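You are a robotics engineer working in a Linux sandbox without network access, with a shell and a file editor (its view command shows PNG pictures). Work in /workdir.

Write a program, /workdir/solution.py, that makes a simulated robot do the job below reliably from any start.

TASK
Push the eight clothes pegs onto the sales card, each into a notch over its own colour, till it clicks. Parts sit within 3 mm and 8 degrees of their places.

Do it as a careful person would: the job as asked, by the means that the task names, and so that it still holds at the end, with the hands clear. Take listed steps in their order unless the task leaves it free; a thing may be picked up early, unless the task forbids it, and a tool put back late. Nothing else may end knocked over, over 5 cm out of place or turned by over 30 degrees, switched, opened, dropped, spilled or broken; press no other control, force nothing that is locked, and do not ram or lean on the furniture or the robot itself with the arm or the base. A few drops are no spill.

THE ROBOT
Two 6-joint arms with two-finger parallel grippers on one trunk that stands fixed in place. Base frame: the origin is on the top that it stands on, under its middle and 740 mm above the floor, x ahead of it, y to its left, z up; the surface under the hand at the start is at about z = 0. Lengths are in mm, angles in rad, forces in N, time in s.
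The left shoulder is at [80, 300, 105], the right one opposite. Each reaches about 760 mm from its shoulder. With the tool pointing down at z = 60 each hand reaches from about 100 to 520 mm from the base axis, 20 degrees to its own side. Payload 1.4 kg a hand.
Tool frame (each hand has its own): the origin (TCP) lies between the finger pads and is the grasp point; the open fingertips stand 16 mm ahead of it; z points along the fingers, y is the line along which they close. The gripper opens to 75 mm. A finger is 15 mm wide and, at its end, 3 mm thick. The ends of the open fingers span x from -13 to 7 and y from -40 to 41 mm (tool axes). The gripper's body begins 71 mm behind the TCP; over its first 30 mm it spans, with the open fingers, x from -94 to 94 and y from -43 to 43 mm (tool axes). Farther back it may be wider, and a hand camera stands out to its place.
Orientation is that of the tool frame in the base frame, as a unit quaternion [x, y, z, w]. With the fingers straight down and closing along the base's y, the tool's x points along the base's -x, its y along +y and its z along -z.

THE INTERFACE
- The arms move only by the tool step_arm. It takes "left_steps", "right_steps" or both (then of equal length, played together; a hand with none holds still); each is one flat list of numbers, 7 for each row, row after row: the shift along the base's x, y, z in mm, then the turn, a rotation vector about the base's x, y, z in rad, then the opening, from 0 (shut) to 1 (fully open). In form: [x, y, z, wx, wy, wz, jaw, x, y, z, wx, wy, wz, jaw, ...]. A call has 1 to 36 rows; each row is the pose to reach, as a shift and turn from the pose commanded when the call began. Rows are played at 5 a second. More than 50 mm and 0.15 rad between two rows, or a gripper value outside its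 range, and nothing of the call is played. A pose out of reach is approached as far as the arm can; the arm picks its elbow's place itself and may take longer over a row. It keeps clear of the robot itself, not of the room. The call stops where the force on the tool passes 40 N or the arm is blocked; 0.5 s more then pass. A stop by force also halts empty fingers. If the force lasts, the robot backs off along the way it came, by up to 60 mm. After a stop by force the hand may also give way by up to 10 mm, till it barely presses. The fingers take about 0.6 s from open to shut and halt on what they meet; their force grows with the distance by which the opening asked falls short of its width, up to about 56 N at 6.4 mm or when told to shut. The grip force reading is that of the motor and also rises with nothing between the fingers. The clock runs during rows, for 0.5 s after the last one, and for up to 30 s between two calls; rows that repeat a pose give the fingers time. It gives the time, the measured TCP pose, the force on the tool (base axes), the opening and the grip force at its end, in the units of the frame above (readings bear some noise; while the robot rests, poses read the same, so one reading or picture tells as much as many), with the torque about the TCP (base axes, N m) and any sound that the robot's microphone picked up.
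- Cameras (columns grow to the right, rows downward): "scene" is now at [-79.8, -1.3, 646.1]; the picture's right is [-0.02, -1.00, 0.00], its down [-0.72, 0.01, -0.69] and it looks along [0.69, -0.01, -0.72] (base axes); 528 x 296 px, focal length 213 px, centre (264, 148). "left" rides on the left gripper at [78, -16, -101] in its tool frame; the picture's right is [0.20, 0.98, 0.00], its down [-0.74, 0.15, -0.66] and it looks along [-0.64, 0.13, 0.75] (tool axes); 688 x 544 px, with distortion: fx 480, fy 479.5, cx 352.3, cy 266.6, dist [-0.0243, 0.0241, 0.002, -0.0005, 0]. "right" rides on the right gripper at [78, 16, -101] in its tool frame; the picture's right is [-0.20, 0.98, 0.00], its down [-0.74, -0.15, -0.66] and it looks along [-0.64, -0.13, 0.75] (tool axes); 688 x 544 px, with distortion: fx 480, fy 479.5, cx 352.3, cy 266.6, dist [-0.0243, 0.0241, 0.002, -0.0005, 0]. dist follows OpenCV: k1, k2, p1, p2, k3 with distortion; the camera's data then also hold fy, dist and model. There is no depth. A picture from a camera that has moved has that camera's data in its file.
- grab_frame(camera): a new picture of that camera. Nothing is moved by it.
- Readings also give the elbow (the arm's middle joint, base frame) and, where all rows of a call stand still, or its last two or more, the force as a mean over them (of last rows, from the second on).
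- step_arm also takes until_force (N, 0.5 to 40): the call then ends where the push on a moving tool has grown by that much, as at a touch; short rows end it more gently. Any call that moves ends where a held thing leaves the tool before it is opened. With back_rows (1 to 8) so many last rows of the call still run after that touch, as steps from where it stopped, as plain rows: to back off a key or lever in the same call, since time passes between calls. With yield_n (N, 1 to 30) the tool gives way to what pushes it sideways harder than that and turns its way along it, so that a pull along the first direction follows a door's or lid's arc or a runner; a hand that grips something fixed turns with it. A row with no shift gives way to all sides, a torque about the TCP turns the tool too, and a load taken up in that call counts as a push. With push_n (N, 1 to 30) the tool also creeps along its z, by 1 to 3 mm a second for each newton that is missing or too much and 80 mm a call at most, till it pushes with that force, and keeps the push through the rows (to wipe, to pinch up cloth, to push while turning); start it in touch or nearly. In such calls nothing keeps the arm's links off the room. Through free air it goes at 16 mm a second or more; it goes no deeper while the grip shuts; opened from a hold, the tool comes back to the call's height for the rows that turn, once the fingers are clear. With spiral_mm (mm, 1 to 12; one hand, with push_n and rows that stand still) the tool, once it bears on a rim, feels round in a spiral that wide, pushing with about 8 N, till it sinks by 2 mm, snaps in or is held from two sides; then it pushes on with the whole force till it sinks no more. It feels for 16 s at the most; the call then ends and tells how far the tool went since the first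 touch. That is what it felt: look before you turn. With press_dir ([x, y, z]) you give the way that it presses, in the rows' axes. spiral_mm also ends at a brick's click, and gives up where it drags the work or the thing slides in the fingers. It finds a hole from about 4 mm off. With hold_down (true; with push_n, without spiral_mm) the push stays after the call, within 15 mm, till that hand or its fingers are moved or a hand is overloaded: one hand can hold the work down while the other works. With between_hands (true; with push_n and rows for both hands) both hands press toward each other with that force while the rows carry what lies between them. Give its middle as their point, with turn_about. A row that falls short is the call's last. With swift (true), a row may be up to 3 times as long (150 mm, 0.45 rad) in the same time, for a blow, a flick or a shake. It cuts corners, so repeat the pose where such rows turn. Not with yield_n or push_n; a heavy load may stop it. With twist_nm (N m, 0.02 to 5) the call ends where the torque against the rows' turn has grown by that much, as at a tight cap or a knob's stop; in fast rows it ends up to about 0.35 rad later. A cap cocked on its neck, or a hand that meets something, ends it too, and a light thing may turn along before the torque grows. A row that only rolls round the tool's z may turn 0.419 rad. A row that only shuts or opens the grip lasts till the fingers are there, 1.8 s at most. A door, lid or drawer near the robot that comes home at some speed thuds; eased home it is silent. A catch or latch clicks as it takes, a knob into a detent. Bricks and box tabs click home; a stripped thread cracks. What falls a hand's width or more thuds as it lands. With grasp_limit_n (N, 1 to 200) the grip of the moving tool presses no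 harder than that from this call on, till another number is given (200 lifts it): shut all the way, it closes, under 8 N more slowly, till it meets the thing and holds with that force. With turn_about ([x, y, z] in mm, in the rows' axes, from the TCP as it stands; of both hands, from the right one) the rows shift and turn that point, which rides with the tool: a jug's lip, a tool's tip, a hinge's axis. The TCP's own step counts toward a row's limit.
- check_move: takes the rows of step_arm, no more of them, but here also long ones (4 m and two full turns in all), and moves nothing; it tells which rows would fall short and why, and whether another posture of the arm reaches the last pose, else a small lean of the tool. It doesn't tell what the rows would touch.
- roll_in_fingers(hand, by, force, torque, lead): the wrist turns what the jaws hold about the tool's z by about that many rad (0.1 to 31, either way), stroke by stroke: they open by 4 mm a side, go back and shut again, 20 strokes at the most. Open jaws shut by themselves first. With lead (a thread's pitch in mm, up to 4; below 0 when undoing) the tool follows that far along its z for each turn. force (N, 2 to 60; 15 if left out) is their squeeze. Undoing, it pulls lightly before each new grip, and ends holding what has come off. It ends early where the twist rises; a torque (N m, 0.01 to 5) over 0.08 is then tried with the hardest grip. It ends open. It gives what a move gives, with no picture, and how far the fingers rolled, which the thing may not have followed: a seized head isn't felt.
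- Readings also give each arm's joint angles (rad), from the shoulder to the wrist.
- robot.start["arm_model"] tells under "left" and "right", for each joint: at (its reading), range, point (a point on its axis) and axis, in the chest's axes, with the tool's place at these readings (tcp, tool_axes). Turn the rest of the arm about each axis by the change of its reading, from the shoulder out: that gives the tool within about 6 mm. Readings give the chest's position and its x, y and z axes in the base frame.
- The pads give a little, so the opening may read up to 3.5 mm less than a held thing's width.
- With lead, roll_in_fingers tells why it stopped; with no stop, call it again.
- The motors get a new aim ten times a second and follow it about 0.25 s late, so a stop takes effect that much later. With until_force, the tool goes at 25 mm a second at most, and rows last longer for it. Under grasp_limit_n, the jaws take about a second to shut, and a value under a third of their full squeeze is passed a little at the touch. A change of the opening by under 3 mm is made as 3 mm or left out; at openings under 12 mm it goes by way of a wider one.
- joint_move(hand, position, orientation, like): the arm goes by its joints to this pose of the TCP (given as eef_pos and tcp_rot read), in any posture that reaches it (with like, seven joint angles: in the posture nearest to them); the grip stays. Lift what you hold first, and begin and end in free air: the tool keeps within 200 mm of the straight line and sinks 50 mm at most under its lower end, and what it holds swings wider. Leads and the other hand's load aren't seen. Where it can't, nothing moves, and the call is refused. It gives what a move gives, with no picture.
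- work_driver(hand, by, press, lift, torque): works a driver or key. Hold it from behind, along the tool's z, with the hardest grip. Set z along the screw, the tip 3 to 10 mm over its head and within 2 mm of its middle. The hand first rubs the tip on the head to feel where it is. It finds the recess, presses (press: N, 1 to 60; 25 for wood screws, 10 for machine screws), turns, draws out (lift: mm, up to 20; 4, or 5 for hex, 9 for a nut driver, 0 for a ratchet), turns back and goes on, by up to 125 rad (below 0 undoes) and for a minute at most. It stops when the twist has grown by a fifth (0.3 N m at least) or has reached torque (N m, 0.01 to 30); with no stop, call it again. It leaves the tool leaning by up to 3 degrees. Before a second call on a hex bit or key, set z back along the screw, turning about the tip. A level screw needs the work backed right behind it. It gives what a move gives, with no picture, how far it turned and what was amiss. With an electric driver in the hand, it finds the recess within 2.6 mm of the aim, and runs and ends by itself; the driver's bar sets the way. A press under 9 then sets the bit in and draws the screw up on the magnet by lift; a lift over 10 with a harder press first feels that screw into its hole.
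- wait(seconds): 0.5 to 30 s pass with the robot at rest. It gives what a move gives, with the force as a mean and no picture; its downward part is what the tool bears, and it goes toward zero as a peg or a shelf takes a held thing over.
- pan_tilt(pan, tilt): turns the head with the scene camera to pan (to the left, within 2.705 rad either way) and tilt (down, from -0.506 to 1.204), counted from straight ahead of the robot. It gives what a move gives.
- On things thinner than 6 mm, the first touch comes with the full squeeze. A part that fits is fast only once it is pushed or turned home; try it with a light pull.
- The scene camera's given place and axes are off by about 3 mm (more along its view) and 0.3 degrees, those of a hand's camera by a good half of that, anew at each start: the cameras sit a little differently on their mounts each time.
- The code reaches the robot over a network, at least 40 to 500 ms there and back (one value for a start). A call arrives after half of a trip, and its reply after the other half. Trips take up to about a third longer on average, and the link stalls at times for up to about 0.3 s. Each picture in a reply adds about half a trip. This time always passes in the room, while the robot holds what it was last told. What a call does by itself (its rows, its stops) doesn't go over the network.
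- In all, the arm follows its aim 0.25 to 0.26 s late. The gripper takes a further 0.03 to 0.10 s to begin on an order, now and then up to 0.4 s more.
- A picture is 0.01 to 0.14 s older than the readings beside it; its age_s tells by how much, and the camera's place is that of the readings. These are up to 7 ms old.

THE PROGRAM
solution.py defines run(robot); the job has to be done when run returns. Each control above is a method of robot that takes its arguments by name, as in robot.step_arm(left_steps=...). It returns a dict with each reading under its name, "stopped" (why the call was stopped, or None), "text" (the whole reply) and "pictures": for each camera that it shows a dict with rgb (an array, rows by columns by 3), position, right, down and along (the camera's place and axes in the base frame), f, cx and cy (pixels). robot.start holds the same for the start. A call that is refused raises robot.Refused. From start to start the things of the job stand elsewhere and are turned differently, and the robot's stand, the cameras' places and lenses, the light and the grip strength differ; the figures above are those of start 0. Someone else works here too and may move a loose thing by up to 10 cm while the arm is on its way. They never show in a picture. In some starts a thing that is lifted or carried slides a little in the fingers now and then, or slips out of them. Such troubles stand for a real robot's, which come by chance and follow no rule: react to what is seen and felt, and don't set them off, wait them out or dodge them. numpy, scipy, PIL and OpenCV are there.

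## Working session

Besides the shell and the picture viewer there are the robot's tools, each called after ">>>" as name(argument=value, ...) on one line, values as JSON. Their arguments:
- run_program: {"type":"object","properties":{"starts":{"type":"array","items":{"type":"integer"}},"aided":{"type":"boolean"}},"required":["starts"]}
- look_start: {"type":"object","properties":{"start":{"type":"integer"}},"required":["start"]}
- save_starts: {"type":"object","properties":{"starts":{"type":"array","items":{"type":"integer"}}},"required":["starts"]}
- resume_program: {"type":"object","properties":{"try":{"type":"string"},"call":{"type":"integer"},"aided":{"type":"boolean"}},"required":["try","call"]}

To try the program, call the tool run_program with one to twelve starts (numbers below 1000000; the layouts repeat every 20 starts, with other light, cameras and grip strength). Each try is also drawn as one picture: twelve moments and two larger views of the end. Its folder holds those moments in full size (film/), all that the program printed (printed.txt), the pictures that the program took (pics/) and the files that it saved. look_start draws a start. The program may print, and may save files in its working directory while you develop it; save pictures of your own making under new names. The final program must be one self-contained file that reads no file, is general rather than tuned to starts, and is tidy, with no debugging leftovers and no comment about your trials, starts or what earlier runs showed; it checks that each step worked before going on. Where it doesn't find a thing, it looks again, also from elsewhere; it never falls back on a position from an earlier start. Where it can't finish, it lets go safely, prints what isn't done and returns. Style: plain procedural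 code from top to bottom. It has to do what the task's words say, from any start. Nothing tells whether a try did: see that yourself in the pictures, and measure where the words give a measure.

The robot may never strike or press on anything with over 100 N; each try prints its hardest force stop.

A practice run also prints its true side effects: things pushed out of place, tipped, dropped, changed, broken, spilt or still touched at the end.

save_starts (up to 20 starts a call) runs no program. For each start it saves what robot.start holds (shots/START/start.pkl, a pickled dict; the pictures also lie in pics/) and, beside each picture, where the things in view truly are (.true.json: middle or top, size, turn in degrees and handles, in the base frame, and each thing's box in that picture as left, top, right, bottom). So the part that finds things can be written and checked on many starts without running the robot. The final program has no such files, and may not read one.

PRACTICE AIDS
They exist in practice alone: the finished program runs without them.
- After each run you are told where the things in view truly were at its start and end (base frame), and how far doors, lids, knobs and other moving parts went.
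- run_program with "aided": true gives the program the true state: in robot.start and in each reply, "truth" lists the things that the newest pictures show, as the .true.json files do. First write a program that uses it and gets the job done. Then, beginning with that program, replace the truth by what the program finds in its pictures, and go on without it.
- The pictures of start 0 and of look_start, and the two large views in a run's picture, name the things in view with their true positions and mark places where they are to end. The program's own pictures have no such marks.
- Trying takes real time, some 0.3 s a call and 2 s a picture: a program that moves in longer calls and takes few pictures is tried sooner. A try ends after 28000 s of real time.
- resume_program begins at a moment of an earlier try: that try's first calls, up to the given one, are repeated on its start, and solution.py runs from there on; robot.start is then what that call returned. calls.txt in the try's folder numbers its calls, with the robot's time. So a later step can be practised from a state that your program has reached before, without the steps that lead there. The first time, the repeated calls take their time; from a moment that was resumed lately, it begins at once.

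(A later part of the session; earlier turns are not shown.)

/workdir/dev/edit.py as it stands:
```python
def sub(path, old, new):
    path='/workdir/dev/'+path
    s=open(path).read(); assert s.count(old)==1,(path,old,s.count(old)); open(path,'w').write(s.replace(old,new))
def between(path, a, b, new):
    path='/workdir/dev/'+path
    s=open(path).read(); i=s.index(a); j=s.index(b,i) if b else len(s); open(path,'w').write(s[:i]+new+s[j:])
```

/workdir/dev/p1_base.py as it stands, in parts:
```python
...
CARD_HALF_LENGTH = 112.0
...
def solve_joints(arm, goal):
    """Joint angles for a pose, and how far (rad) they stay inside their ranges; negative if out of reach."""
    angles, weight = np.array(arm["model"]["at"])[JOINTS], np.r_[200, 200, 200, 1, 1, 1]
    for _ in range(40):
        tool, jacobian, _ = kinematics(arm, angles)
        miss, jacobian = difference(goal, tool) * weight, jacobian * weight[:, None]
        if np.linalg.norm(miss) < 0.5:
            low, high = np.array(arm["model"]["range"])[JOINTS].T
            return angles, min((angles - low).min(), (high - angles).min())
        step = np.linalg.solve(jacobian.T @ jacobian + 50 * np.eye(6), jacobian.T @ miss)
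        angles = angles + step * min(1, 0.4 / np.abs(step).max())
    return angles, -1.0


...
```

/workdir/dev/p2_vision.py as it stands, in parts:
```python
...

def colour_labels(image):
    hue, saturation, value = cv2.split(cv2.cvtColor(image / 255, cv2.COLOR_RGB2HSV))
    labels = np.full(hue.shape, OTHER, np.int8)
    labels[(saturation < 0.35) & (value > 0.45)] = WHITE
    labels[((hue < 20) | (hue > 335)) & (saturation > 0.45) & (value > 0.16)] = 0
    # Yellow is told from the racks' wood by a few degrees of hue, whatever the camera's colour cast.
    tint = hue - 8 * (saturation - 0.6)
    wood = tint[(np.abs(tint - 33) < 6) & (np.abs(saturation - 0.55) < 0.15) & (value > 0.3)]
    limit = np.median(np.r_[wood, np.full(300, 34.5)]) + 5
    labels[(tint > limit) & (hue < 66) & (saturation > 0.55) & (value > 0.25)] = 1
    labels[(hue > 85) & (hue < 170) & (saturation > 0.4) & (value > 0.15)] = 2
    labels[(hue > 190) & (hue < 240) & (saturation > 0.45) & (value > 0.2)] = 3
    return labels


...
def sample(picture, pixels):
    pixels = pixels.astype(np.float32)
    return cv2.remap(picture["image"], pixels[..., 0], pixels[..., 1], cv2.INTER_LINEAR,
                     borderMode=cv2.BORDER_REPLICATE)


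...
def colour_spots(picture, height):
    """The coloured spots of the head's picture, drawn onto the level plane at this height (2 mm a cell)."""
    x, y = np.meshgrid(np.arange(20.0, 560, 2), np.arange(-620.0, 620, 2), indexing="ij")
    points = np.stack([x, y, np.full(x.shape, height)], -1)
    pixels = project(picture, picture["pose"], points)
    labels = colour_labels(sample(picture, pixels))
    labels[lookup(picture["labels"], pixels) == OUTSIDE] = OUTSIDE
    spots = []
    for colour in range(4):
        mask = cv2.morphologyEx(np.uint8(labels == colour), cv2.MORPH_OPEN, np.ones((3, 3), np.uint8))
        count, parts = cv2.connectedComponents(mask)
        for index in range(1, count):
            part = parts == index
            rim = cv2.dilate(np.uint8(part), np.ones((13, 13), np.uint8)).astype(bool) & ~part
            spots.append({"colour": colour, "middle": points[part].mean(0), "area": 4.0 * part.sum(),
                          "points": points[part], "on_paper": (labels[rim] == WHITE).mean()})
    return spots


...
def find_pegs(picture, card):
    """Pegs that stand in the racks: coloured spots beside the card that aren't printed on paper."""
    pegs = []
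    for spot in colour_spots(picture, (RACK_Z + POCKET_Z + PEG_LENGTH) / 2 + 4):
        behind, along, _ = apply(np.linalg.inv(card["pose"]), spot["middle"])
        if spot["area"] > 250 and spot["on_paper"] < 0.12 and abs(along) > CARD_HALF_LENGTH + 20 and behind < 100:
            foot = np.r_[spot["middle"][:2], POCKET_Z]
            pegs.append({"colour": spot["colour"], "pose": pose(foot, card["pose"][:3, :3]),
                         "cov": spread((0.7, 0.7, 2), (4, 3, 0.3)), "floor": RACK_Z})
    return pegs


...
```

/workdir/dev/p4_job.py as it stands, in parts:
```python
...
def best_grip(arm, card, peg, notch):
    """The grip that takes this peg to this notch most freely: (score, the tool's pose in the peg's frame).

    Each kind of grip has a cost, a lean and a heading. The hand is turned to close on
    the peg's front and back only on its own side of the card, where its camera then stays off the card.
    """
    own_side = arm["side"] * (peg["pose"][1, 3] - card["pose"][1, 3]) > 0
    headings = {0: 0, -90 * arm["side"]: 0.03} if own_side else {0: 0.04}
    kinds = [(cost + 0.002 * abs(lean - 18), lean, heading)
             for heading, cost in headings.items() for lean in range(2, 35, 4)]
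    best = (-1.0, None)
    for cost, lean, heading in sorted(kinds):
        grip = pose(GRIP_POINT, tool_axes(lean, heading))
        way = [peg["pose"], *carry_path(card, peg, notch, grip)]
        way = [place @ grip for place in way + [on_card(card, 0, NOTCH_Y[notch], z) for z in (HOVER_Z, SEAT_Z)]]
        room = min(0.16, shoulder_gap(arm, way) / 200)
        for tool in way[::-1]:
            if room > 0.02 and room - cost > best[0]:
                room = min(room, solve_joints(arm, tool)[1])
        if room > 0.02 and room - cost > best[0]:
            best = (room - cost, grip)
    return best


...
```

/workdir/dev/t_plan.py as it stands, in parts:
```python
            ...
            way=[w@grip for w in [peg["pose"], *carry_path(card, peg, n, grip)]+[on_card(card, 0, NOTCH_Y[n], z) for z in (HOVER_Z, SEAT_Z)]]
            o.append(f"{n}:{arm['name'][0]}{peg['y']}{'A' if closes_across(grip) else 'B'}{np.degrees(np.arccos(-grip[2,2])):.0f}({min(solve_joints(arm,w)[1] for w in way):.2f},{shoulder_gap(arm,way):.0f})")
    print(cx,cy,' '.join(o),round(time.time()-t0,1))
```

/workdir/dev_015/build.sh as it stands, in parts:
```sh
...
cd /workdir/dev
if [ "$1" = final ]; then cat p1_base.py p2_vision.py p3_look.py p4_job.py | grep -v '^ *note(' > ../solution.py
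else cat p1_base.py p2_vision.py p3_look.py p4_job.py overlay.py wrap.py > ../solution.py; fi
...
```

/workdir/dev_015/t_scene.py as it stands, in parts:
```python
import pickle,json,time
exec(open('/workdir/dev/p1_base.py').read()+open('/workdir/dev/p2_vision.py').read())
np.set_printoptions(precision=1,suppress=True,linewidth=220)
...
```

```bash
cd /workdir/dev; python3 - <<'E'
from edit import *
sub('p1_base.py','''    """Joint angles for a pose, and how far (rad) they stay inside their ranges; negative if out of reach."""''',
'''    """Joint angles for a pose, and the room (rad) left to their limits and to a straight elbow; below 0 if none."""''')
sub('p1_base.py','''min((angles - low).min(), (high - angles).min())''','''min((angles - low).min(), (high - angles).min(), (angles[2] - 0.5) / 4)''')
sub('p4_job.py','''    kinds = [(cost + 0.002 * abs(lean - 18), lean, heading)''','''    kinds = [(cost + 0.0002 * (lean - 17) ** 2, lean, heading)''')
sub('p4_job.py','room > 0.02 and room - cost > best[0]:\n                room','room > 0 and room - cost > best[0]:\n                room')
sub('p4_job.py','if room > 0.02 and room - cost > best[0]:\n            best','if room > 0 and room - cost > best[0]:\n            best')
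sub('p2_vision.py','def colour_labels(image):','def colour_labels(image, palest_yellow=0.55):')
sub('p2_vision.py','(hue < 66) & (saturation > 0.55)','(hue < 66) & (saturation > palest_yellow)')
sub('p2_vision.py','labels = colour_labels(sample(picture, pixels))','labels = colour_labels(sample(picture, pixels), palest_yellow=0.68)')
sub('p2_vision.py','''        if spot["area"] > 250 and spot["on_paper"] < 0.12 and abs(along) > CARD_HALF_LENGTH + 20 and behind < 100:''',
'''        beside_card = CARD_HALF_LENGTH + 20 < abs(along) < 450 and behind < 100
        if 250 < spot["area"] < 2500 and spot["on_paper"] < 0.12 and beside_card:''')
sub('t_plan.py','''({min(solve_joints(arm,w)[1] for w in way):.2f},''','''({min(solve_joints(arm,w)[1] for w in way):.2f},e{min(solve_joints(arm,w)[0][2] for w in way):.1f},''')
E
cd ..; python3 dev/t_plan.py; python3 dev/t_scene.py 2>&1 > /tmp/scene.txt; grep -c RYGBBGYR /tmp/scene.txt; grep -E '[0-9]{3}' /tmp/scene.txt | cut -c1-200; grep -o '[RYGB][0-7](' /tmp/scene.txt | wc -l
```

```text
210 -100 0:r-234B10(0.08,e1.3,50) 7:r234A26(0.10,e0.9,68) 1:r-276B6(0.08,e1.4,55) 6:r-192B14(0.11,e1.9,45) 2:l318B18(0.17,e1.2,26) 5:r192A22(0.12,e1.2,119) 3:r-318A10(0.09,e1.6,22) 4:l276B22(0.11,e0.9,22) 3.5
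260 50 0:l234B18(0.19,e1.7,75) 7:r-234A18(0.16,e1.5,71) 1:r-276B34(0.17,e1.2,74) 6:r-192A22(0.18,e1.4,107) 2:l192A14(0.15,e1.6,28) 5:l318B14(0.13,e1.3,80) 3:l276B14(0.16,e1.5,80) 4:r-318B18(0.16,e1.1,88) 3.1
260 0 0:l234A14(0.15,e1.6,34) 7:r-234A14(0.15,e1.6,34) 1:r-276B26(0.18,e1.2,76) 6:r-192A18(0.18,e1.5,64) 2:l318B14(0.17,e1.4,95) 5:l192B18(0.16,e1.1,71) 3:l276B18(0.22,e1.4,89) 4:r-318B14(0.17,e1.3,95) 2.6
260 -50 0:l234A18(0.16,e1.5,71) 7:r-234B18(0.19,e1.7,74) 1:r-192B18(0.19,e1.2,74) 6:r-276B14(0.16,e1.6,79) 2:l192A26(0.18,e1.3,104) 5:l318B26(0.14,e1.1,90) 3:l276B18(0.16,e1.1,75) 4:r-318B14(0.13,e1.5,79) 3.1
260 -100 0:l234A22(0.15,e1.3,114) 7:r-234B18(0.11,e1.8,75) 1:r-192B18(0.19,e1.5,75) 6:r-276A10(0.12,e1.7,24) 2:l318B22(0.16,e1.1,72) 5:r192A26(0.16,e1.1,126) 3:l276B26(0.15,e1.1,69) 4:r-318A18(0.19,e1.7,34) 3.2
310 0 0:l234A18(0.23,e1.5,61) 7:r-234A18(0.23,e1.5,61) 1:r-192B30(0.15,e1.1,113) 6:r-276A18(0.21,e1.4,40) 2:l318A18(0.19,e1.3,34) 5:l192A30(0.15,e1.1,78) 3:l276A22(0.19,e1.2,34) 4:r-318A18(0.14,e1.2,33) 2.7
310 -50 0:l234A18(0.19,e1.3,95) 7:r-234A18(0.25,e1.6,38) 1:r-192A26(0.16,e1.2,46) 6:r-276A18(0.24,e1.6,34) 2:l318A22(0.16,e1.1,38) 5:l192B34(0.15,e1.1,120) 3:l276A30(0.16,e1.1,52) 4:r-318A18(0.21,e1.4,44) 2.9
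310 -100 0:l234A22(0.16,e1.2,133) 7:r-234A18(0.26,e1.7,34) 1:r-192A18(0.18,e1.3,36) 6:r-276A18(0.26,e1.7,48) 2:l318B30(0.16,e1.2,120) 5:r192A30(0.14,e1.1,142) 3:l276B34(0.16,e1.1,117) 4:r-318A18(0.24,e1.5,73) 3.1
310 -150 0:l234B30(0.17,e1.2,140) 7:r-234A18(0.26,e1.8,51) 1:r-192A18(0.22,e1.5,36) 6:r-276A18(0.26,e1.7,51) 2:l318B34(0.13,e1.0,117) 5:r192A18(0.17,e1.2,122) 3:r276A34(0.09,e0.9,142) 4:r-318A18(0.26,e1.7,51) 3.0
40
283
```

```bash
cd /workdir/dev; ls; cat build.sh; wc -l p*.py; cat p1_base.py
```

```text
build.sh
cal.pkl
cam.py
edit.py
explore_head.py
grid.py
kin.py
m1.py
m2.py
m3.py
m4.py
m5.py
m6.py
m7.py
m8.py
m9.py
overlay.py
p1_base.py
p2_vision.py
p3_look.py
p4_job.py
summ.py
t_b.py
t_body.py
t_finger.py
t_hist.py
t_lab.py
t_load.py
t_look.py
t_opts.py
t_path.py
t_plan.py
t_reach.py
t_scene.py
t_stiff.py
vis.py
wrap.py
#!/bin/bash
cd /workdir/dev
if [ "$1" = final ]; then cat p1_base.py p2_vision.py p3_look.py p4_job.py | grep -v '^ *note(' > ../solution.py
else cat p1_base.py p2_vision.py p3_look.py p4_job.py overlay.py wrap.py > ../solution.py; fi
python3 -m py_compile ../solution.py && rm -rf ../__pycache__
  244 p1_base.py
  286 p2_vision.py
   42 p3_look.py
  289 p4_job.py
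  861 total
"""Push eight clothes pegs onto the sales card, each into a notch over its own colour.

The head camera finds the card and the pegs. The arms' readings are some millimetres and degrees
off, so each hand camera fits the outlines of the card's patches and of the pegs; these fits teach
a small error model of the arm, and all poses in this file are true poses in the base frame.
"""
import itertools

import cv2
import numpy as np
from scipy.linalg import block_diag
from scipy.spatial import ConvexHull
from scipy.spatial.transform import Rotation

COLOURS = ("red", "yellow", "green", "blue")
WHITE, OTHER, OUTSIDE = 4, -1, -2           # pixel labels beside the four colours
UP = np.array([0.0, 0.0, 1.0])

# The card: its origin is on the table under its middle, x through it away from the robot, y along it.
NOTCH_Y = (3.5 - np.arange(8)) * 27.0
PATCH_WIDTH, PATCH_LOW = 22.0, 54.4
NOTCH_Z, TEETH_Z, HOLDER_Z = 97.0, 104.0, 26.0
CARD_HALF_LENGTH = 112.0

# A peg: its origin is in the middle of its foot, z towards its head, y along its slot.
PEG_PROFILE = np.array([(5.3, 0), (7.0, 8), (7.6, 32), (6.6, 44), (8, 52), (8, 68.5), (5, 72)])
PEG_HALF_THICKNESS, PEG_LENGTH, SLOT_DEPTH = 6.0, 72.0, 36.0
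POCKET_Z, RACK_Z = 6.0, 21.0
SEAT_Z = NOTCH_Z - SLOT_DEPTH               # height of the foot of a peg that is home

GRIP_POINT = np.array([0.0, 0.0, 64.0])     # where the TCP holds a peg, in the peg's frame
LANE_X = -45.0                              # pegs are carried along this line in front of the card
HOVER_Z = TEETH_Z + 6                       # height of a peg's foot before it is let down
JAW_RANGE = 75.0
FINGER_TIP = 18.0                           # ahead of the TCP
SHOULDER_RADIUS = 77.0                      # the hand's camera has to stay this far from the shoulder
JOINTS = [0, 1, 3, 4, 5, 6]                 # the joints of the arm model that move
STIFFNESS = np.array([80, 80, 80, 10, 10, 10]) * 1000.0     # of these joints, N mm a rad
FLEX = 0.25                                 # the links bend by so many mm a newton, unseen by the readings


class StepFailed(Exception):
    """A step of the job didn't work."""


def require(worked, trouble):
    if not worked:
        raise StepFailed(trouble)


# ---------------------------------------------------------------- poses

def turn(vector):
    return Rotation.from_rotvec(vector).as_matrix()


def turn_vector(matrix):
    return Rotation.from_matrix(matrix).as_rotvec()


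def pose(position, axes=None):
    matrix = np.eye(4)
    matrix[:3, 3] = position
    if axes is not None:
        matrix[:3, :3] = axes
    return matrix


def apply(frame, points):
    return points @ frame[:3, :3].T + frame[:3, 3]


def shifted(frame, shift):
    return pose(shift) @ frame


def nudged(frame, change):
    """The frame turned about its origin by change[:3] and shifted by change[3:]."""
    return pose(frame[:3, 3] + change[3:], turn(change[:3]) @ frame[:3, :3])


def difference(goal, frame):
    """The change that nudges frame into goal."""
    return np.r_[turn_vector(goal[:3, :3] @ frame[:3, :3].T), goal[:3, 3] - frame[:3, 3]]


def spread(degrees, millimetres):
    """Covariance of a pose, from its standard deviations in turn and shift."""
    return np.diag(np.r_[np.radians(np.ones(3) * degrees), np.ones(3) * millimetres] ** 2)


def tool_axes(lean, heading):
    """Fingers down, then leaning their tips by lean degrees towards heading (degrees from x)."""
    return turn(np.radians([0, 0, heading])) @ turn(np.radians([0, 180 - lean, 0]))


# ---------------------------------------------------------------- the arms

def new_arm(start, name):
    error_size = np.r_[np.radians([0.5, 1, 1, 1.5, 1.5, 1.5, 1.5, 1.5, 1.5]), 4, 4, 4, np.radians([0.7] * 3), 5, 5]
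    arm = {"name": name, "side": 1 if name == "left" else -1, "model": start["arm_model"][name],
           "chest": pose(start["chest position"], np.array(start["chest axes"]).T),
           "reading": start, "jaw": JAW_RANGE, "parked": False, "held": None,
           "error": np.zeros(len(error_size)), "error_cov": np.diag(error_size ** 2)}
    arm["shoulder"] = apply(arm["chest"], np.array(arm["model"]["point"][1]))
    arm["camera"] = apply(np.linalg.inv(read_pose(arm)), np.array(start["pictures"][name]["position"]))
    return arm


def kinematics(arm, angles):
    """The tool's pose at these joint angles, its Jacobian, and the levers that make the arm sag."""
    model, frame, axes, points = arm["model"], arm["chest"], [], []
    for joint, angle in zip(JOINTS, angles):
        axis, point = np.array(model["axis"][joint]), np.array(model["point"][joint])
        axes.append(frame[:3, :3] @ axis)
        points.append(apply(frame, point))
        rotation = turn(axis * (angle - model["at"][joint]))
        frame = frame @ pose(point - rotation @ point, rotation)
    tool = frame @ pose(model["tcp"], np.array(model["tool_axes"]).T)
    axes, points = np.array(axes), np.array(points)
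    jacobian = np.hstack([axes, np.cross(axes, tool[:3, 3] - points)]).T
    levers = (np.cross(UP, points[5] - points[1:3]) * axes[1:3]).sum(1) / 300
    return tool, jacobian, levers


def joint_angles(arm):
    return np.array(arm["reading"][arm["name"] + "_joint angles"])[JOINTS]


def solve_joints(arm, goal):
    """Joint angles for a pose, and the room (rad) left to their limits and to a straight elbow; below 0 if none."""
    angles, weight = np.array(arm["model"]["at"])[JOINTS], np.r_[200, 200, 200, 1, 1, 1]
    for _ in range(40):
        tool, jacobian, _ = kinematics(arm, angles)
        miss, jacobian = difference(goal, tool) * weight, jacobian * weight[:, None]
        if np.linalg.norm(miss) < 0.5:
            low, high = np.array(arm["model"]["range"])[JOINTS].T
            return angles, min((angles - low).min(), (high - angles).min(), (angles[2] - 0.5) / 4)
        step = np.linalg.solve(jacobian.T @ jacobian + 50 * np.eye(6), jacobian.T @ miss)
        angles = angles + step * min(1, 0.4 / np.abs(step).max())
    return angles, -1.0


def shoulder_gap(arm, path):
    """How far the hand's camera stays off the shoulder on straight lines through these poses."""
    cameras = np.array([apply(tool, arm["camera"]) for tool in path]) - arm["shoulder"]
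    return np.linalg.norm(np.linspace(cameras[:-1], cameras[1:], 12), axis=2).min() - SHOULDER_RADIUS


def error_basis(arm, angles):
    """How offsets of the joints and the tool, sag, and a misjudged card each move the tool from its reading."""
    tool, jacobian, levers = kinematics(arm, angles)
    return np.c_[jacobian, block_diag(tool[:3, :3], tool[:3, :3]), jacobian[:, 1:3] * levers,
                 np.r_[UP, np.cross(UP, tool[:3, 3])], np.eye(6)[:, 3:5]]


def read_pose(arm):
    reading, name = arm["reading"], arm["name"]
    return pose(reading[name + "_eef_pos"], Rotation.from_quat(reading[name + "_tcp_rot"]).as_matrix())


def true_pose(arm):
    return nudged(read_pose(arm), error_basis(arm, joint_angles(arm)) @ arm["error"])


def as_read(arm, goal):
    """What the readings say when the tool truly is at goal."""
    read = goal
    for _ in range(2):
        read = nudged(goal, -error_basis(arm, solve_joints(arm, read)[0]) @ arm["error"])
    return read


def play(robot, arm, changes):
    """One call of step_arm; each change is a turn and shift from the pose now commanded."""
    rows = [float(v) for change in changes for v in (*change[3:], *change[:3], arm["jaw"] / JAW_RANGE)]
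    arm["reading"] = robot.step_arm(**{arm["name"] + "_steps": rows})
    return arm["reading"]


def follow(robot, arm, path):
    """Play a path of poses, as they are read."""
    path = [read_pose(arm)] + path + path[-1:]
    for first in range(0, len(path) - 1, 36):
        stopped = play(robot, arm, [difference(row, path[first]) for row in path[first + 1:first + 37]])["stopped"]
        require(not stopped, stopped)
    require(np.linalg.norm(difference(path[-1], read_pose(arm))[3:]) < 25, "the arm fell short")


def move(robot, arm, goals, step=25.0):
    """Go through the poses in straight lines, step mm a row."""
    path = [read_pose(arm)]
    for goal in goals:
        begin = path[-1]
        change = difference(as_read(arm, goal), begin)
        count = int(max(np.linalg.norm(change[3:]) / step, np.linalg.norm(change[:3]) / 0.1)) + 1
        path += [nudged(begin, change * (i + 1) / count) for i in range(count)]
    follow(robot, arm, path[1:])


def swing(robot, arm, goal):
    """Go to a far pose in an arch that keeps off the shoulder; the wrist turns evenly, so it stays in range."""
    first, last = joint_angles(arm), solve_joints(arm, as_read(arm, goal))[0]
    begin, end = (kinematics(arm, angles)[0][:3, 3] - arm["shoulder"] for angles in (first, last))
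    nearest = min(200, np.linalg.norm(begin[:2]), np.linalg.norm(end[:2]))
    angles, path = first.copy(), [read_pose(arm)]
    for share in (1 - np.cos(np.linspace(0, np.pi, 150)[1:])) / 2:
        point = begin + share * (end - begin) + UP * 120 * np.sqrt(share * (1 - share))
        point[:2] *= max(1, nearest / np.linalg.norm(point[:2]))
        angles[3:] = (first + share * (last - first))[3:]
        for _ in range(2):
            tool, jacobian, _ = kinematics(arm, angles)
            angles[:3] += np.linalg.solve(jacobian[3:, :3], arm["shoulder"] + point - tool[:3, 3])
        change = difference(tool, path[-1])
        if np.linalg.norm(change[3:]) > 22 or np.linalg.norm(change[:3]) > 0.08 or share == 1:
            path.append(tool)
    follow(robot, arm, path[1:])


def settle(robot, arm, goal, within=(0.7, 0.7, 2.0)):
    """Take out what the joints' friction leaves of a move."""
    target = as_read(arm, goal)
    miss = difference(target, read_pose(arm))
    for _ in range(4):
        if (np.abs(miss[3:]) < within).all() and np.linalg.norm(miss[:3]) < 0.02:
            break
        if np.linalg.norm(miss[3:]) > 8 or np.linalg.norm(miss[:3]) > 0.08:
            move(robot, arm, [goal], step=10)
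        else:
            play(robot, arm, [0.8 * miss] * 2)
        miss = difference(target, read_pose(arm))
        note("settle", np.degrees(miss[:3]), miss[3:])
    require(np.linalg.norm(miss[3:]) < 5 and np.linalg.norm(miss[:3]) < 0.08, "the hand didn't get to its place")


def grip_width(arm):
    return arm["reading"][arm["name"] + "_grip_width"]


def set_jaw(robot, arm, opening):
    arm["jaw"] = opening
    play(robot, arm, [np.zeros(6)] * 4)
```

```bash
cd /workdir/dev; cat p2_vision.py p3_look.py
```

```text
# ---------------------------------------------------------------- pictures

def take_picture(robot, camera):
    picture = dict(robot.grab_frame(camera=camera)["pictures"][camera])
    axes = np.array([picture["right"], picture["down"], picture["along"]]).T
    picture["pose"] = pose(picture["position"], Rotation.from_matrix(axes).as_matrix())
    picture["image"] = np.asarray(picture["rgb"], np.float32)
    picture["labels"] = colour_labels(cv2.GaussianBlur(picture["image"], (0, 0), 0.7))
    return picture


def colour_labels(image, palest_yellow=0.55):
    hue, saturation, value = cv2.split(cv2.cvtColor(image / 255, cv2.COLOR_RGB2HSV))
    labels = np.full(hue.shape, OTHER, np.int8)
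    labels[(saturation < 0.35) & (value > 0.45)] = WHITE
    labels[((hue < 20) | (hue > 335)) & (saturation > 0.45) & (value > 0.16)] = 0
    # Yellow is told from the racks' wood by a few degrees of hue, whatever the camera's colour cast.
    tint = hue - 8 * (saturation - 0.6)
    wood = tint[(np.abs(tint - 33) < 6) & (np.abs(saturation - 0.55) < 0.15) & (value > 0.3)]
    limit = np.median(np.r_[wood, np.full(300, 34.5)]) + 5
    labels[(tint > limit) & (hue < 66) & (saturation > palest_yellow) & (value > 0.25)] = 1
    labels[(hue > 85) & (hue < 170) & (saturation > 0.4) & (value > 0.15)] = 2
    labels[(hue > 190) & (hue < 240) & (saturation > 0.45) & (value > 0.2)] = 3
    return labels


def project(picture, camera, points):
    local = (points - camera[:3, 3]) @ camera[:3, :3]
    depth = np.maximum(local[..., 2], 1.0)
    x, y = local[..., 0] / depth, local[..., 1] / depth
    k1, k2, p1, p2, k3 = picture.get("dist", np.zeros(5))
    r2 = np.minimum(x * x + y * y, 2.0)
    gain = 1 + r2 * (k1 + r2 * (k2 + r2 * k3))
    u = x * gain + 2 * p1 * x * y + p2 * (r2 + 2 * x * x)
    v = y * gain + 2 * p2 * x * y + p1 * (r2 + 2 * y * y)
    return np.stack([picture["f"] * u + picture["cx"], picture.get("fy", picture["f"]) * v + picture["cy"]], -1)


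def lookup(table, pixels):
    u, v = np.rint(pixels[..., 0]).astype(int), np.rint(pixels[..., 1]).astype(int)
    height, width = table.shape
    inside = (u >= 0) & (v >= 0) & (u < width) & (v < height)
    return np.where(inside, table[v.clip(0, height - 1), u.clip(0, width - 1)], OUTSIDE)


def sample(picture, pixels):
    pixels = pixels.astype(np.float32)
    return cv2.remap(picture["image"], pixels[..., 0], pixels[..., 1], cv2.INTER_LINEAR,
                     borderMode=cv2.BORDER_REPLICATE)


# ---------------------------------------------------------------- the view from the head

def colour_spots(picture, height):
    """The coloured spots of the head's picture, drawn onto the level plane at this height (2 mm a cell)."""
    x, y = np.meshgrid(np.arange(20.0, 560, 2), np.arange(-620.0, 620, 2), indexing="ij")
    points = np.stack([x, y, np.full(x.shape, height)], -1)
    pixels = project(picture, picture["pose"], points)
    labels = colour_labels(sample(picture, pixels), palest_yellow=0.68)
    labels[lookup(picture["labels"], pixels) == OUTSIDE] = OUTSIDE
    spots = []
    for colour in range(4):
        mask = cv2.morphologyEx(np.uint8(labels == colour), cv2.MORPH_OPEN, np.ones((3, 3), np.uint8))
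        count, parts = cv2.connectedComponents(mask)
        for index in range(1, count):
            part = parts == index
            rim = cv2.dilate(np.uint8(part), np.ones((13, 13), np.uint8)).astype(bool) & ~part
            spots.append({"colour": colour, "middle": points[part].mean(0), "area": 4.0 * part.sum(),
                          "points": points[part], "on_paper": (labels[rim] == WHITE).mean()})
    return spots


def find_card(picture):
    """The card is a row of eight colour patches at the notches' spacing."""
    spots = [s for s in colour_spots(picture, (PATCH_LOW + NOTCH_Z) / 2) if s["area"] > 100]
    best, card = 4.0, None
    for first, last in itertools.permutations(spots, 2):
        line = first["middle"] - last["middle"]
        if line[1] < 0 or abs(np.linalg.norm(line) - 2 * NOTCH_Y[0]) > 10:
            continue
        line /= np.linalg.norm(line)
        places = (first["middle"] + last["middle"]) / 2 + NOTCH_Y[:, None] * line
        row = [min(spots, key=lambda s: np.linalg.norm(s["middle"] - place)) for place in places]
        middles = np.array([s["middle"] for s in row])
        miss = np.linalg.norm(middles - places, axis=1).mean()
        if miss < best and np.mean([s["on_paper"] for s in row]) > 0.1:
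            line = NOTCH_Y @ middles
            axes = turn(UP * np.arctan2(-line[0], line[1]))
            best = miss
            card = {"pose": pose(middles.mean(0) * [1, 1, 0] + axes[:, 0], axes),
                    "colours": [s["colour"] for s in row], "cov": None}
    return card


def find_pegs(picture, card):
    """Pegs that stand in the racks: coloured spots beside the card that aren't printed on paper."""
    pegs = []
    for spot in colour_spots(picture, (RACK_Z + POCKET_Z + PEG_LENGTH) / 2 + 4):
        behind, along, _ = apply(np.linalg.inv(card["pose"]), spot["middle"])
        beside_card = CARD_HALF_LENGTH + 20 < abs(along) < 450 and behind < 100
        if 250 < spot["area"] < 2500 and spot["on_paper"] < 0.12 and beside_card:
            foot = np.r_[spot["middle"][:2], POCKET_Z]
            pegs.append({"colour": spot["colour"], "pose": pose(foot, card["pose"][:3, :3]),
                         "cov": spread((0.7, 0.7, 2), (4, 3, 0.3)), "floor": RACK_Z})
    return pegs


# ---------------------------------------------------------------- the view from a hand

def patch_edges(card):
    """Points on the borders of the patches: place, direction along, direction outward, colour."""
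    rows = []
    for y, colour in zip(NOTCH_Y, card["colours"]):
        for sign, z in ((-1, PATCH_LOW), (1, NOTCH_Z)):
            for height in np.linspace(PATCH_LOW + 2, NOTCH_Z - 2, 12):
                rows.append((-1, y + sign * PATCH_WIDTH / 2, height, 0, 0, 1, 0, sign, 0, colour))
            for offset in np.linspace(-9, 9, 8):
                rows.append((-1, y + offset, z, 0, 1, 0, 0, 0, sign, colour))
    return np.array(rows)


def peg_ring():
    """The corners of a peg's profile, in order round it."""
    x, z = np.r_[PEG_PROFILE, PEG_PROFILE[::-1] * [-1, 1]].T
    return np.c_[x, np.zeros(len(x)), z]


def peg_edges(peg, eye):
    """Points on a peg's outline as seen from eye (in its own frame), in the form of patch_edges."""
    corners, across = peg_ring(), np.array([0.0, 1, 0])
    sides = np.roll(corners, -1, 0) - corners
    lengths = np.linalg.norm(sides, axis=1)
    sides = sides / lengths[:, None]
    normals = np.cross(across, sides)
    faces_eye = ((eye - corners) * normals).sum(1) > 0
    rows = []
    for i, corner in enumerate(corners):
        for sign in (-1, 1):
            if faces_eye[i] != (sign * eye[1] > PEG_HALF_THICKNESS) and i < len(corners) - 1:
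                count = max(2, int(lengths[i] / 2))
                for share in (np.arange(count) + 0.5) / count:
                    place = corner + sides[i] * lengths[i] * share + sign * PEG_HALF_THICKNESS * across
                    rows.append((*place, *sides[i], *(normals[i] + sign * across), peg["colour"]))
        if faces_eye[i] != faces_eye[i - 1]:
            for y in np.linspace(-4.5, 4.5, 8):
                rows.append((*(corner + y * across), *across, *(normals[i] + normals[i - 1]), peg["colour"]))
    # Shadow or gloss may take the colour off the head's top, so that it ends at a nearer edge.
    if abs(eye[0]) > abs(eye[1]):
        nearer = [((x * np.sign(eye[0]), 0, z), across) for x, z in PEG_PROFILE[-2:]]
    else:
        nearer = [((0, PEG_HALF_THICKNESS * np.sign(eye[1]), PEG_LENGTH), np.array([1.0, 0, 0]))]
    for (middle, along), offset in itertools.product(nearer, np.linspace(-3.5, 3.5, 5)):
        rows.append((*(middle + offset * along), *along, *UP, peg["colour"]))
    return np.array(rows)


def body_corners(thing):
    if "corners" in thing:
        return thing["corners"]
    if "colours" in thing:
        return np.array(list(itertools.product((-1, 1), (-CARD_HALF_LENGTH, CARD_HALF_LENGTH), (HOLDER_Z, TEETH_Z))))
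    return np.r_[peg_ring() + [0, PEG_HALF_THICKNESS, 0], peg_ring() - [0, PEG_HALF_THICKNESS, 0]]


def fingers(arm, tool):
    """The two fingers as wedges, for what they hide."""
    inner = grip_width(arm) / 2
    sections = ((FINGER_TIP, (-5, 5), 4), (-60, (-28, 22), 26))
    return [{"pose": tool, "corners": np.array([(x, side * (inner + y), z) for z, xs, thickness in sections
                                                for x in xs for y in (0.7, thickness)])} for side in (-1, 1)]


def hidden_by(thing, eye, points):
    """Which points lie behind the hull of this thing, seen from eye."""
    planes = ConvexHull(apply(thing["pose"], body_corners(thing))).equations
    outside = planes[:, :3] @ eye + planes[:, 3] - 0.7
    closing = (points - eye) @ planes[:, :3].T + 1e-9
    crossing = -outside / closing
    enter = np.where(closing < 0, crossing, 0).max(1)
    leave = np.where(closing > 0, crossing, 1).min(1)
    return enter < np.minimum(leave, 1)


def outline(picture, camera, thing, others):
    """The edge points of a thing that this picture can show, with their pixels and outward normals."""
    eye, frame = camera[:3, 3], thing["pose"]
    is_card = "colours" in thing
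    rows = patch_edges(thing) if is_card else peg_edges(thing, apply(np.linalg.inv(frame), eye))
    points = apply(frame, rows[:, :3])
    pixels = project(picture, camera, points)
    along = project(picture, camera, apply(frame, rows[:, :3] + 0.1 * rows[:, 3:6])) - pixels
    outward = project(picture, camera, apply(frame, rows[:, :3] + 0.1 * rows[:, 6:9])) - pixels
    normals = along[:, ::-1] * [1, -1] / (np.linalg.norm(along, axis=1)[:, None] + 1e-9)
    normals *= np.sign((normals * outward).sum(1))[:, None]
    shown = ((points - eye) @ camera[:3, 2] > 30) & (points[:, 2] > thing.get("floor", -np.inf) + 2)
    for other in others:
        if other is not thing:
            shown &= ~hidden_by(other, eye, points)
    return {"points": points[shown], "pixels": pixels[shown], "normals": normals[shown],
            "colours": rows[shown, 9].astype(int), "on_white": is_card}


def measure_edges(picture, edges, reach):
    """How far along its normal each edge point's colour really ends (pixels), and where that was found.

    Also gives where it could be found at all: not off the picture, nor against the same colour.
    """
    pixels, normals = edges["pixels"][:, None], edges["normals"][:, None]
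    steps = np.arange(-reach - 3, reach + 4.0)
    labels = lookup(picture["labels"], pixels + steps[:, None] * normals)
    inside = labels == edges["colours"][:, None]
    beyond = labels == WHITE if edges["on_white"] else ~inside
    ends = (inside[:, :-5] & inside[:, 1:-4] & inside[:, 2:-3] & ~inside[:, 3:-2]
            & (beyond[:, 4:-1] | beyond[:, 5:]) & (labels[:, 5:] != OUTSIDE))
    places = steps[2:-3] + 0.5
    offsets = places[np.where(ends, np.abs(places), np.inf).argmin(1)]
    for _ in range(2):
        strip = sample(picture, pixels + (offsets[:, None] + np.arange(-3.5, 4, 0.5))[..., None] * normals)
        inner, outer = strip[:, :3].mean(1), strip[:, -3:].mean(1)
        contrast = ((inner - outer) ** 2).sum(1) + 1e-6
        share = ((strip[:, 2:-2] - outer[:, None]) * (inner - outer)[:, None]).sum(2) / contrast[:, None]
        offsets = offsets + (share.clip(-0.1, 1.1).sum(1) - 5.5) * 0.5
    return offsets, ends.any(1) & (contrast > 25 ** 2), ~inside.all(1) & (labels != OUTSIDE).all(1)


def agreement(picture, camera, edges, points):
    """For each candidate set of edge points, how many have their colour inside and not outside."""
    pixels = project(picture, camera, points)
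    inner = lookup(picture["labels"], pixels - 5 * edges["normals"])
    outer = lookup(picture["labels"], pixels + 5 * edges["normals"])
    beyond = outer == WHITE if edges["on_white"] else (outer != edges["colours"]) & (outer != OUTSIDE)
    return ((inner == edges["colours"]) & beyond).sum(-1)


def best_shift(picture, camera, things, others, reach):
    """The shift of these things, up to reach mm, with which they cover their colours best."""
    across = np.arange(-reach, reach + 0.1, 2.0)
    grid = np.array(np.meshgrid(across, across, np.linspace(-reach, reach, 5) * 0.7)).reshape(3, -1).T
    shifts, score = grid @ camera[:3, :3].T, -3.0 * (grid ** 2).sum(1) / reach ** 2
    for thing in things:
        edges = outline(picture, camera, thing, others)
        edges = {key: value if key == "on_white" else value[::2] for key, value in edges.items()}
        score = score + agreement(picture, camera, edges, edges["points"] + shifts[:, None])
    return shifts[score.argmax()]


def fit(picture, tool, tool_cov, mount, things, others):
    """Fit the tool's pose and those of the things (where they have a covariance) to the picture.

    The things' poses are changed in place, and each gets "seen": how many of its edge points fit,
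    and how many were in view. Gives the change of the tool's pose and its covariance.
    """
    loose = [thing for thing in things if thing["cov"] is not None]
    column = {id(thing): 6 + 6 * i for i, thing in enumerate(loose)}
    before = [thing.get("expected", thing["pose"]) for thing in loose]
    prior = np.linalg.inv(block_diag(tool_cov, *[thing["cov"] for thing in loose]))
    state = np.concatenate([picture.pop("guess", np.zeros(6))]
                           + [difference(thing["pose"], old) for thing, old in zip(loose, before)])
    for reach in (14, 12, 9, 6, 4, 3, 3, 3):
        hand = nudged(tool, state[:6])
        camera = hand @ mount
        normal_matrix, gradient = prior.copy(), -prior @ state
        for thing in things:
            edges = outline(picture, camera, thing, others)
            thing["seen"] = (0, 0)
            if not len(edges["points"]):
                continue
            offsets, found, in_view = measure_edges(picture, edges, reach)
            thing["seen"] = (int((found & (np.abs(offsets) < 1.5)).sum()), int(in_view.sum()))
            moved = project(picture, camera, edges["points"][:, None] + 0.1 * np.eye(3)) - edges["pixels"][:, None]
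            slope = (moved * edges["normals"][:, None]).sum(2) / 0.1
            rows = np.zeros((len(slope), len(state)))
            rows[:, :6] = -np.c_[np.cross(edges["points"] - hand[:3, 3], slope), slope]
            if id(thing) in column:
                first = column[id(thing)]
                rows[:, first:first + 6] = np.c_[np.cross(edges["points"] - thing["pose"][:3, 3], slope), slope]
            noise = 0.6 if edges["on_white"] else 1.5
            weights = found / (1 + (offsets / (reach / 4)) ** 2) / noise ** 2
            normal_matrix += rows.T @ (rows * weights[:, None])
            gradient += rows.T @ (offsets * weights)
        state = state + np.linalg.solve(normal_matrix, gradient)
        for thing, old in zip(loose, before):
            thing["pose"] = nudged(old, state[column[id(thing)]:column[id(thing)] + 6])
    return state[:6], np.linalg.inv(normal_matrix)[:6, :6]


def fits_well(thing):
    fitting, in_view = thing["seen"]
    return fitting >= 16 and fitting >= 0.45 * in_view


def look(picture, arm, things, scene, reach):
    """Fit these things in a picture from the hand; where they fit, learn from it where the hand truly is."""
    tool, basis = true_pose(arm), error_basis(arm, joint_angles(arm))
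    mount = np.linalg.inv(read_pose(arm)) @ picture["pose"]
    arm["error_cov"][6:12, 6:12] += spread(0.25, 0.7)
    cov = basis @ arm["error_cov"] @ basis.T
    picture["guess"] = np.r_[0, 0, 0, -best_shift(picture, tool @ mount, things, scene, reach)]
    hand = nudged(tool, picture["guess"])
    in_hand = fingers(arm, hand) + ([dict(arm["held"], pose=hand @ arm["held"]["pose"])] if arm["held"] else [])
    before = [thing["pose"] for thing in things]
    change, cov_after = fit(picture, tool, cov, mount, things, scene + in_hand)
    if not any(fits_well(thing) for thing in things):
        for thing, old in zip(things, before):
            thing["pose"] = old
        return False
    gain = arm["error_cov"] @ basis.T @ np.linalg.inv(cov)
    arm["error"] = arm["error"] + gain @ change
    arm["error_cov"] += gain @ (cov_after - cov) @ gain.T
    return True


def check_held(picture, arm):
    """Fit the held peg anew, since it may slide or turn between the pads. Tells whether it was seen."""
    held, hand = arm["held"], np.eye(4)
    mount = np.linalg.inv(read_pose(arm)) @ picture["pose"]
    grip = held["expected"]
    turning = np.r_[0, 1, 0, np.cross([0, 1, 0], grip[:3, 3])] * np.radians(1)
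    sliding = np.r_[0, 0, 0, grip[:3, 2]]
    peg = dict(held, cov=spread((1, 0.1, 1), (1, 1.5, 1)) + 3 ** 2 * np.outer(turning, turning)
               + np.outer(sliding, sliding))
    fit(picture, hand, spread(1e-3, 1e-3), mount, [peg], fingers(arm, hand))
    held["seen"] = peg["seen"]
    if fits_well(peg):
        held["pose"] = peg["pose"]
    return fits_well(peg)
```

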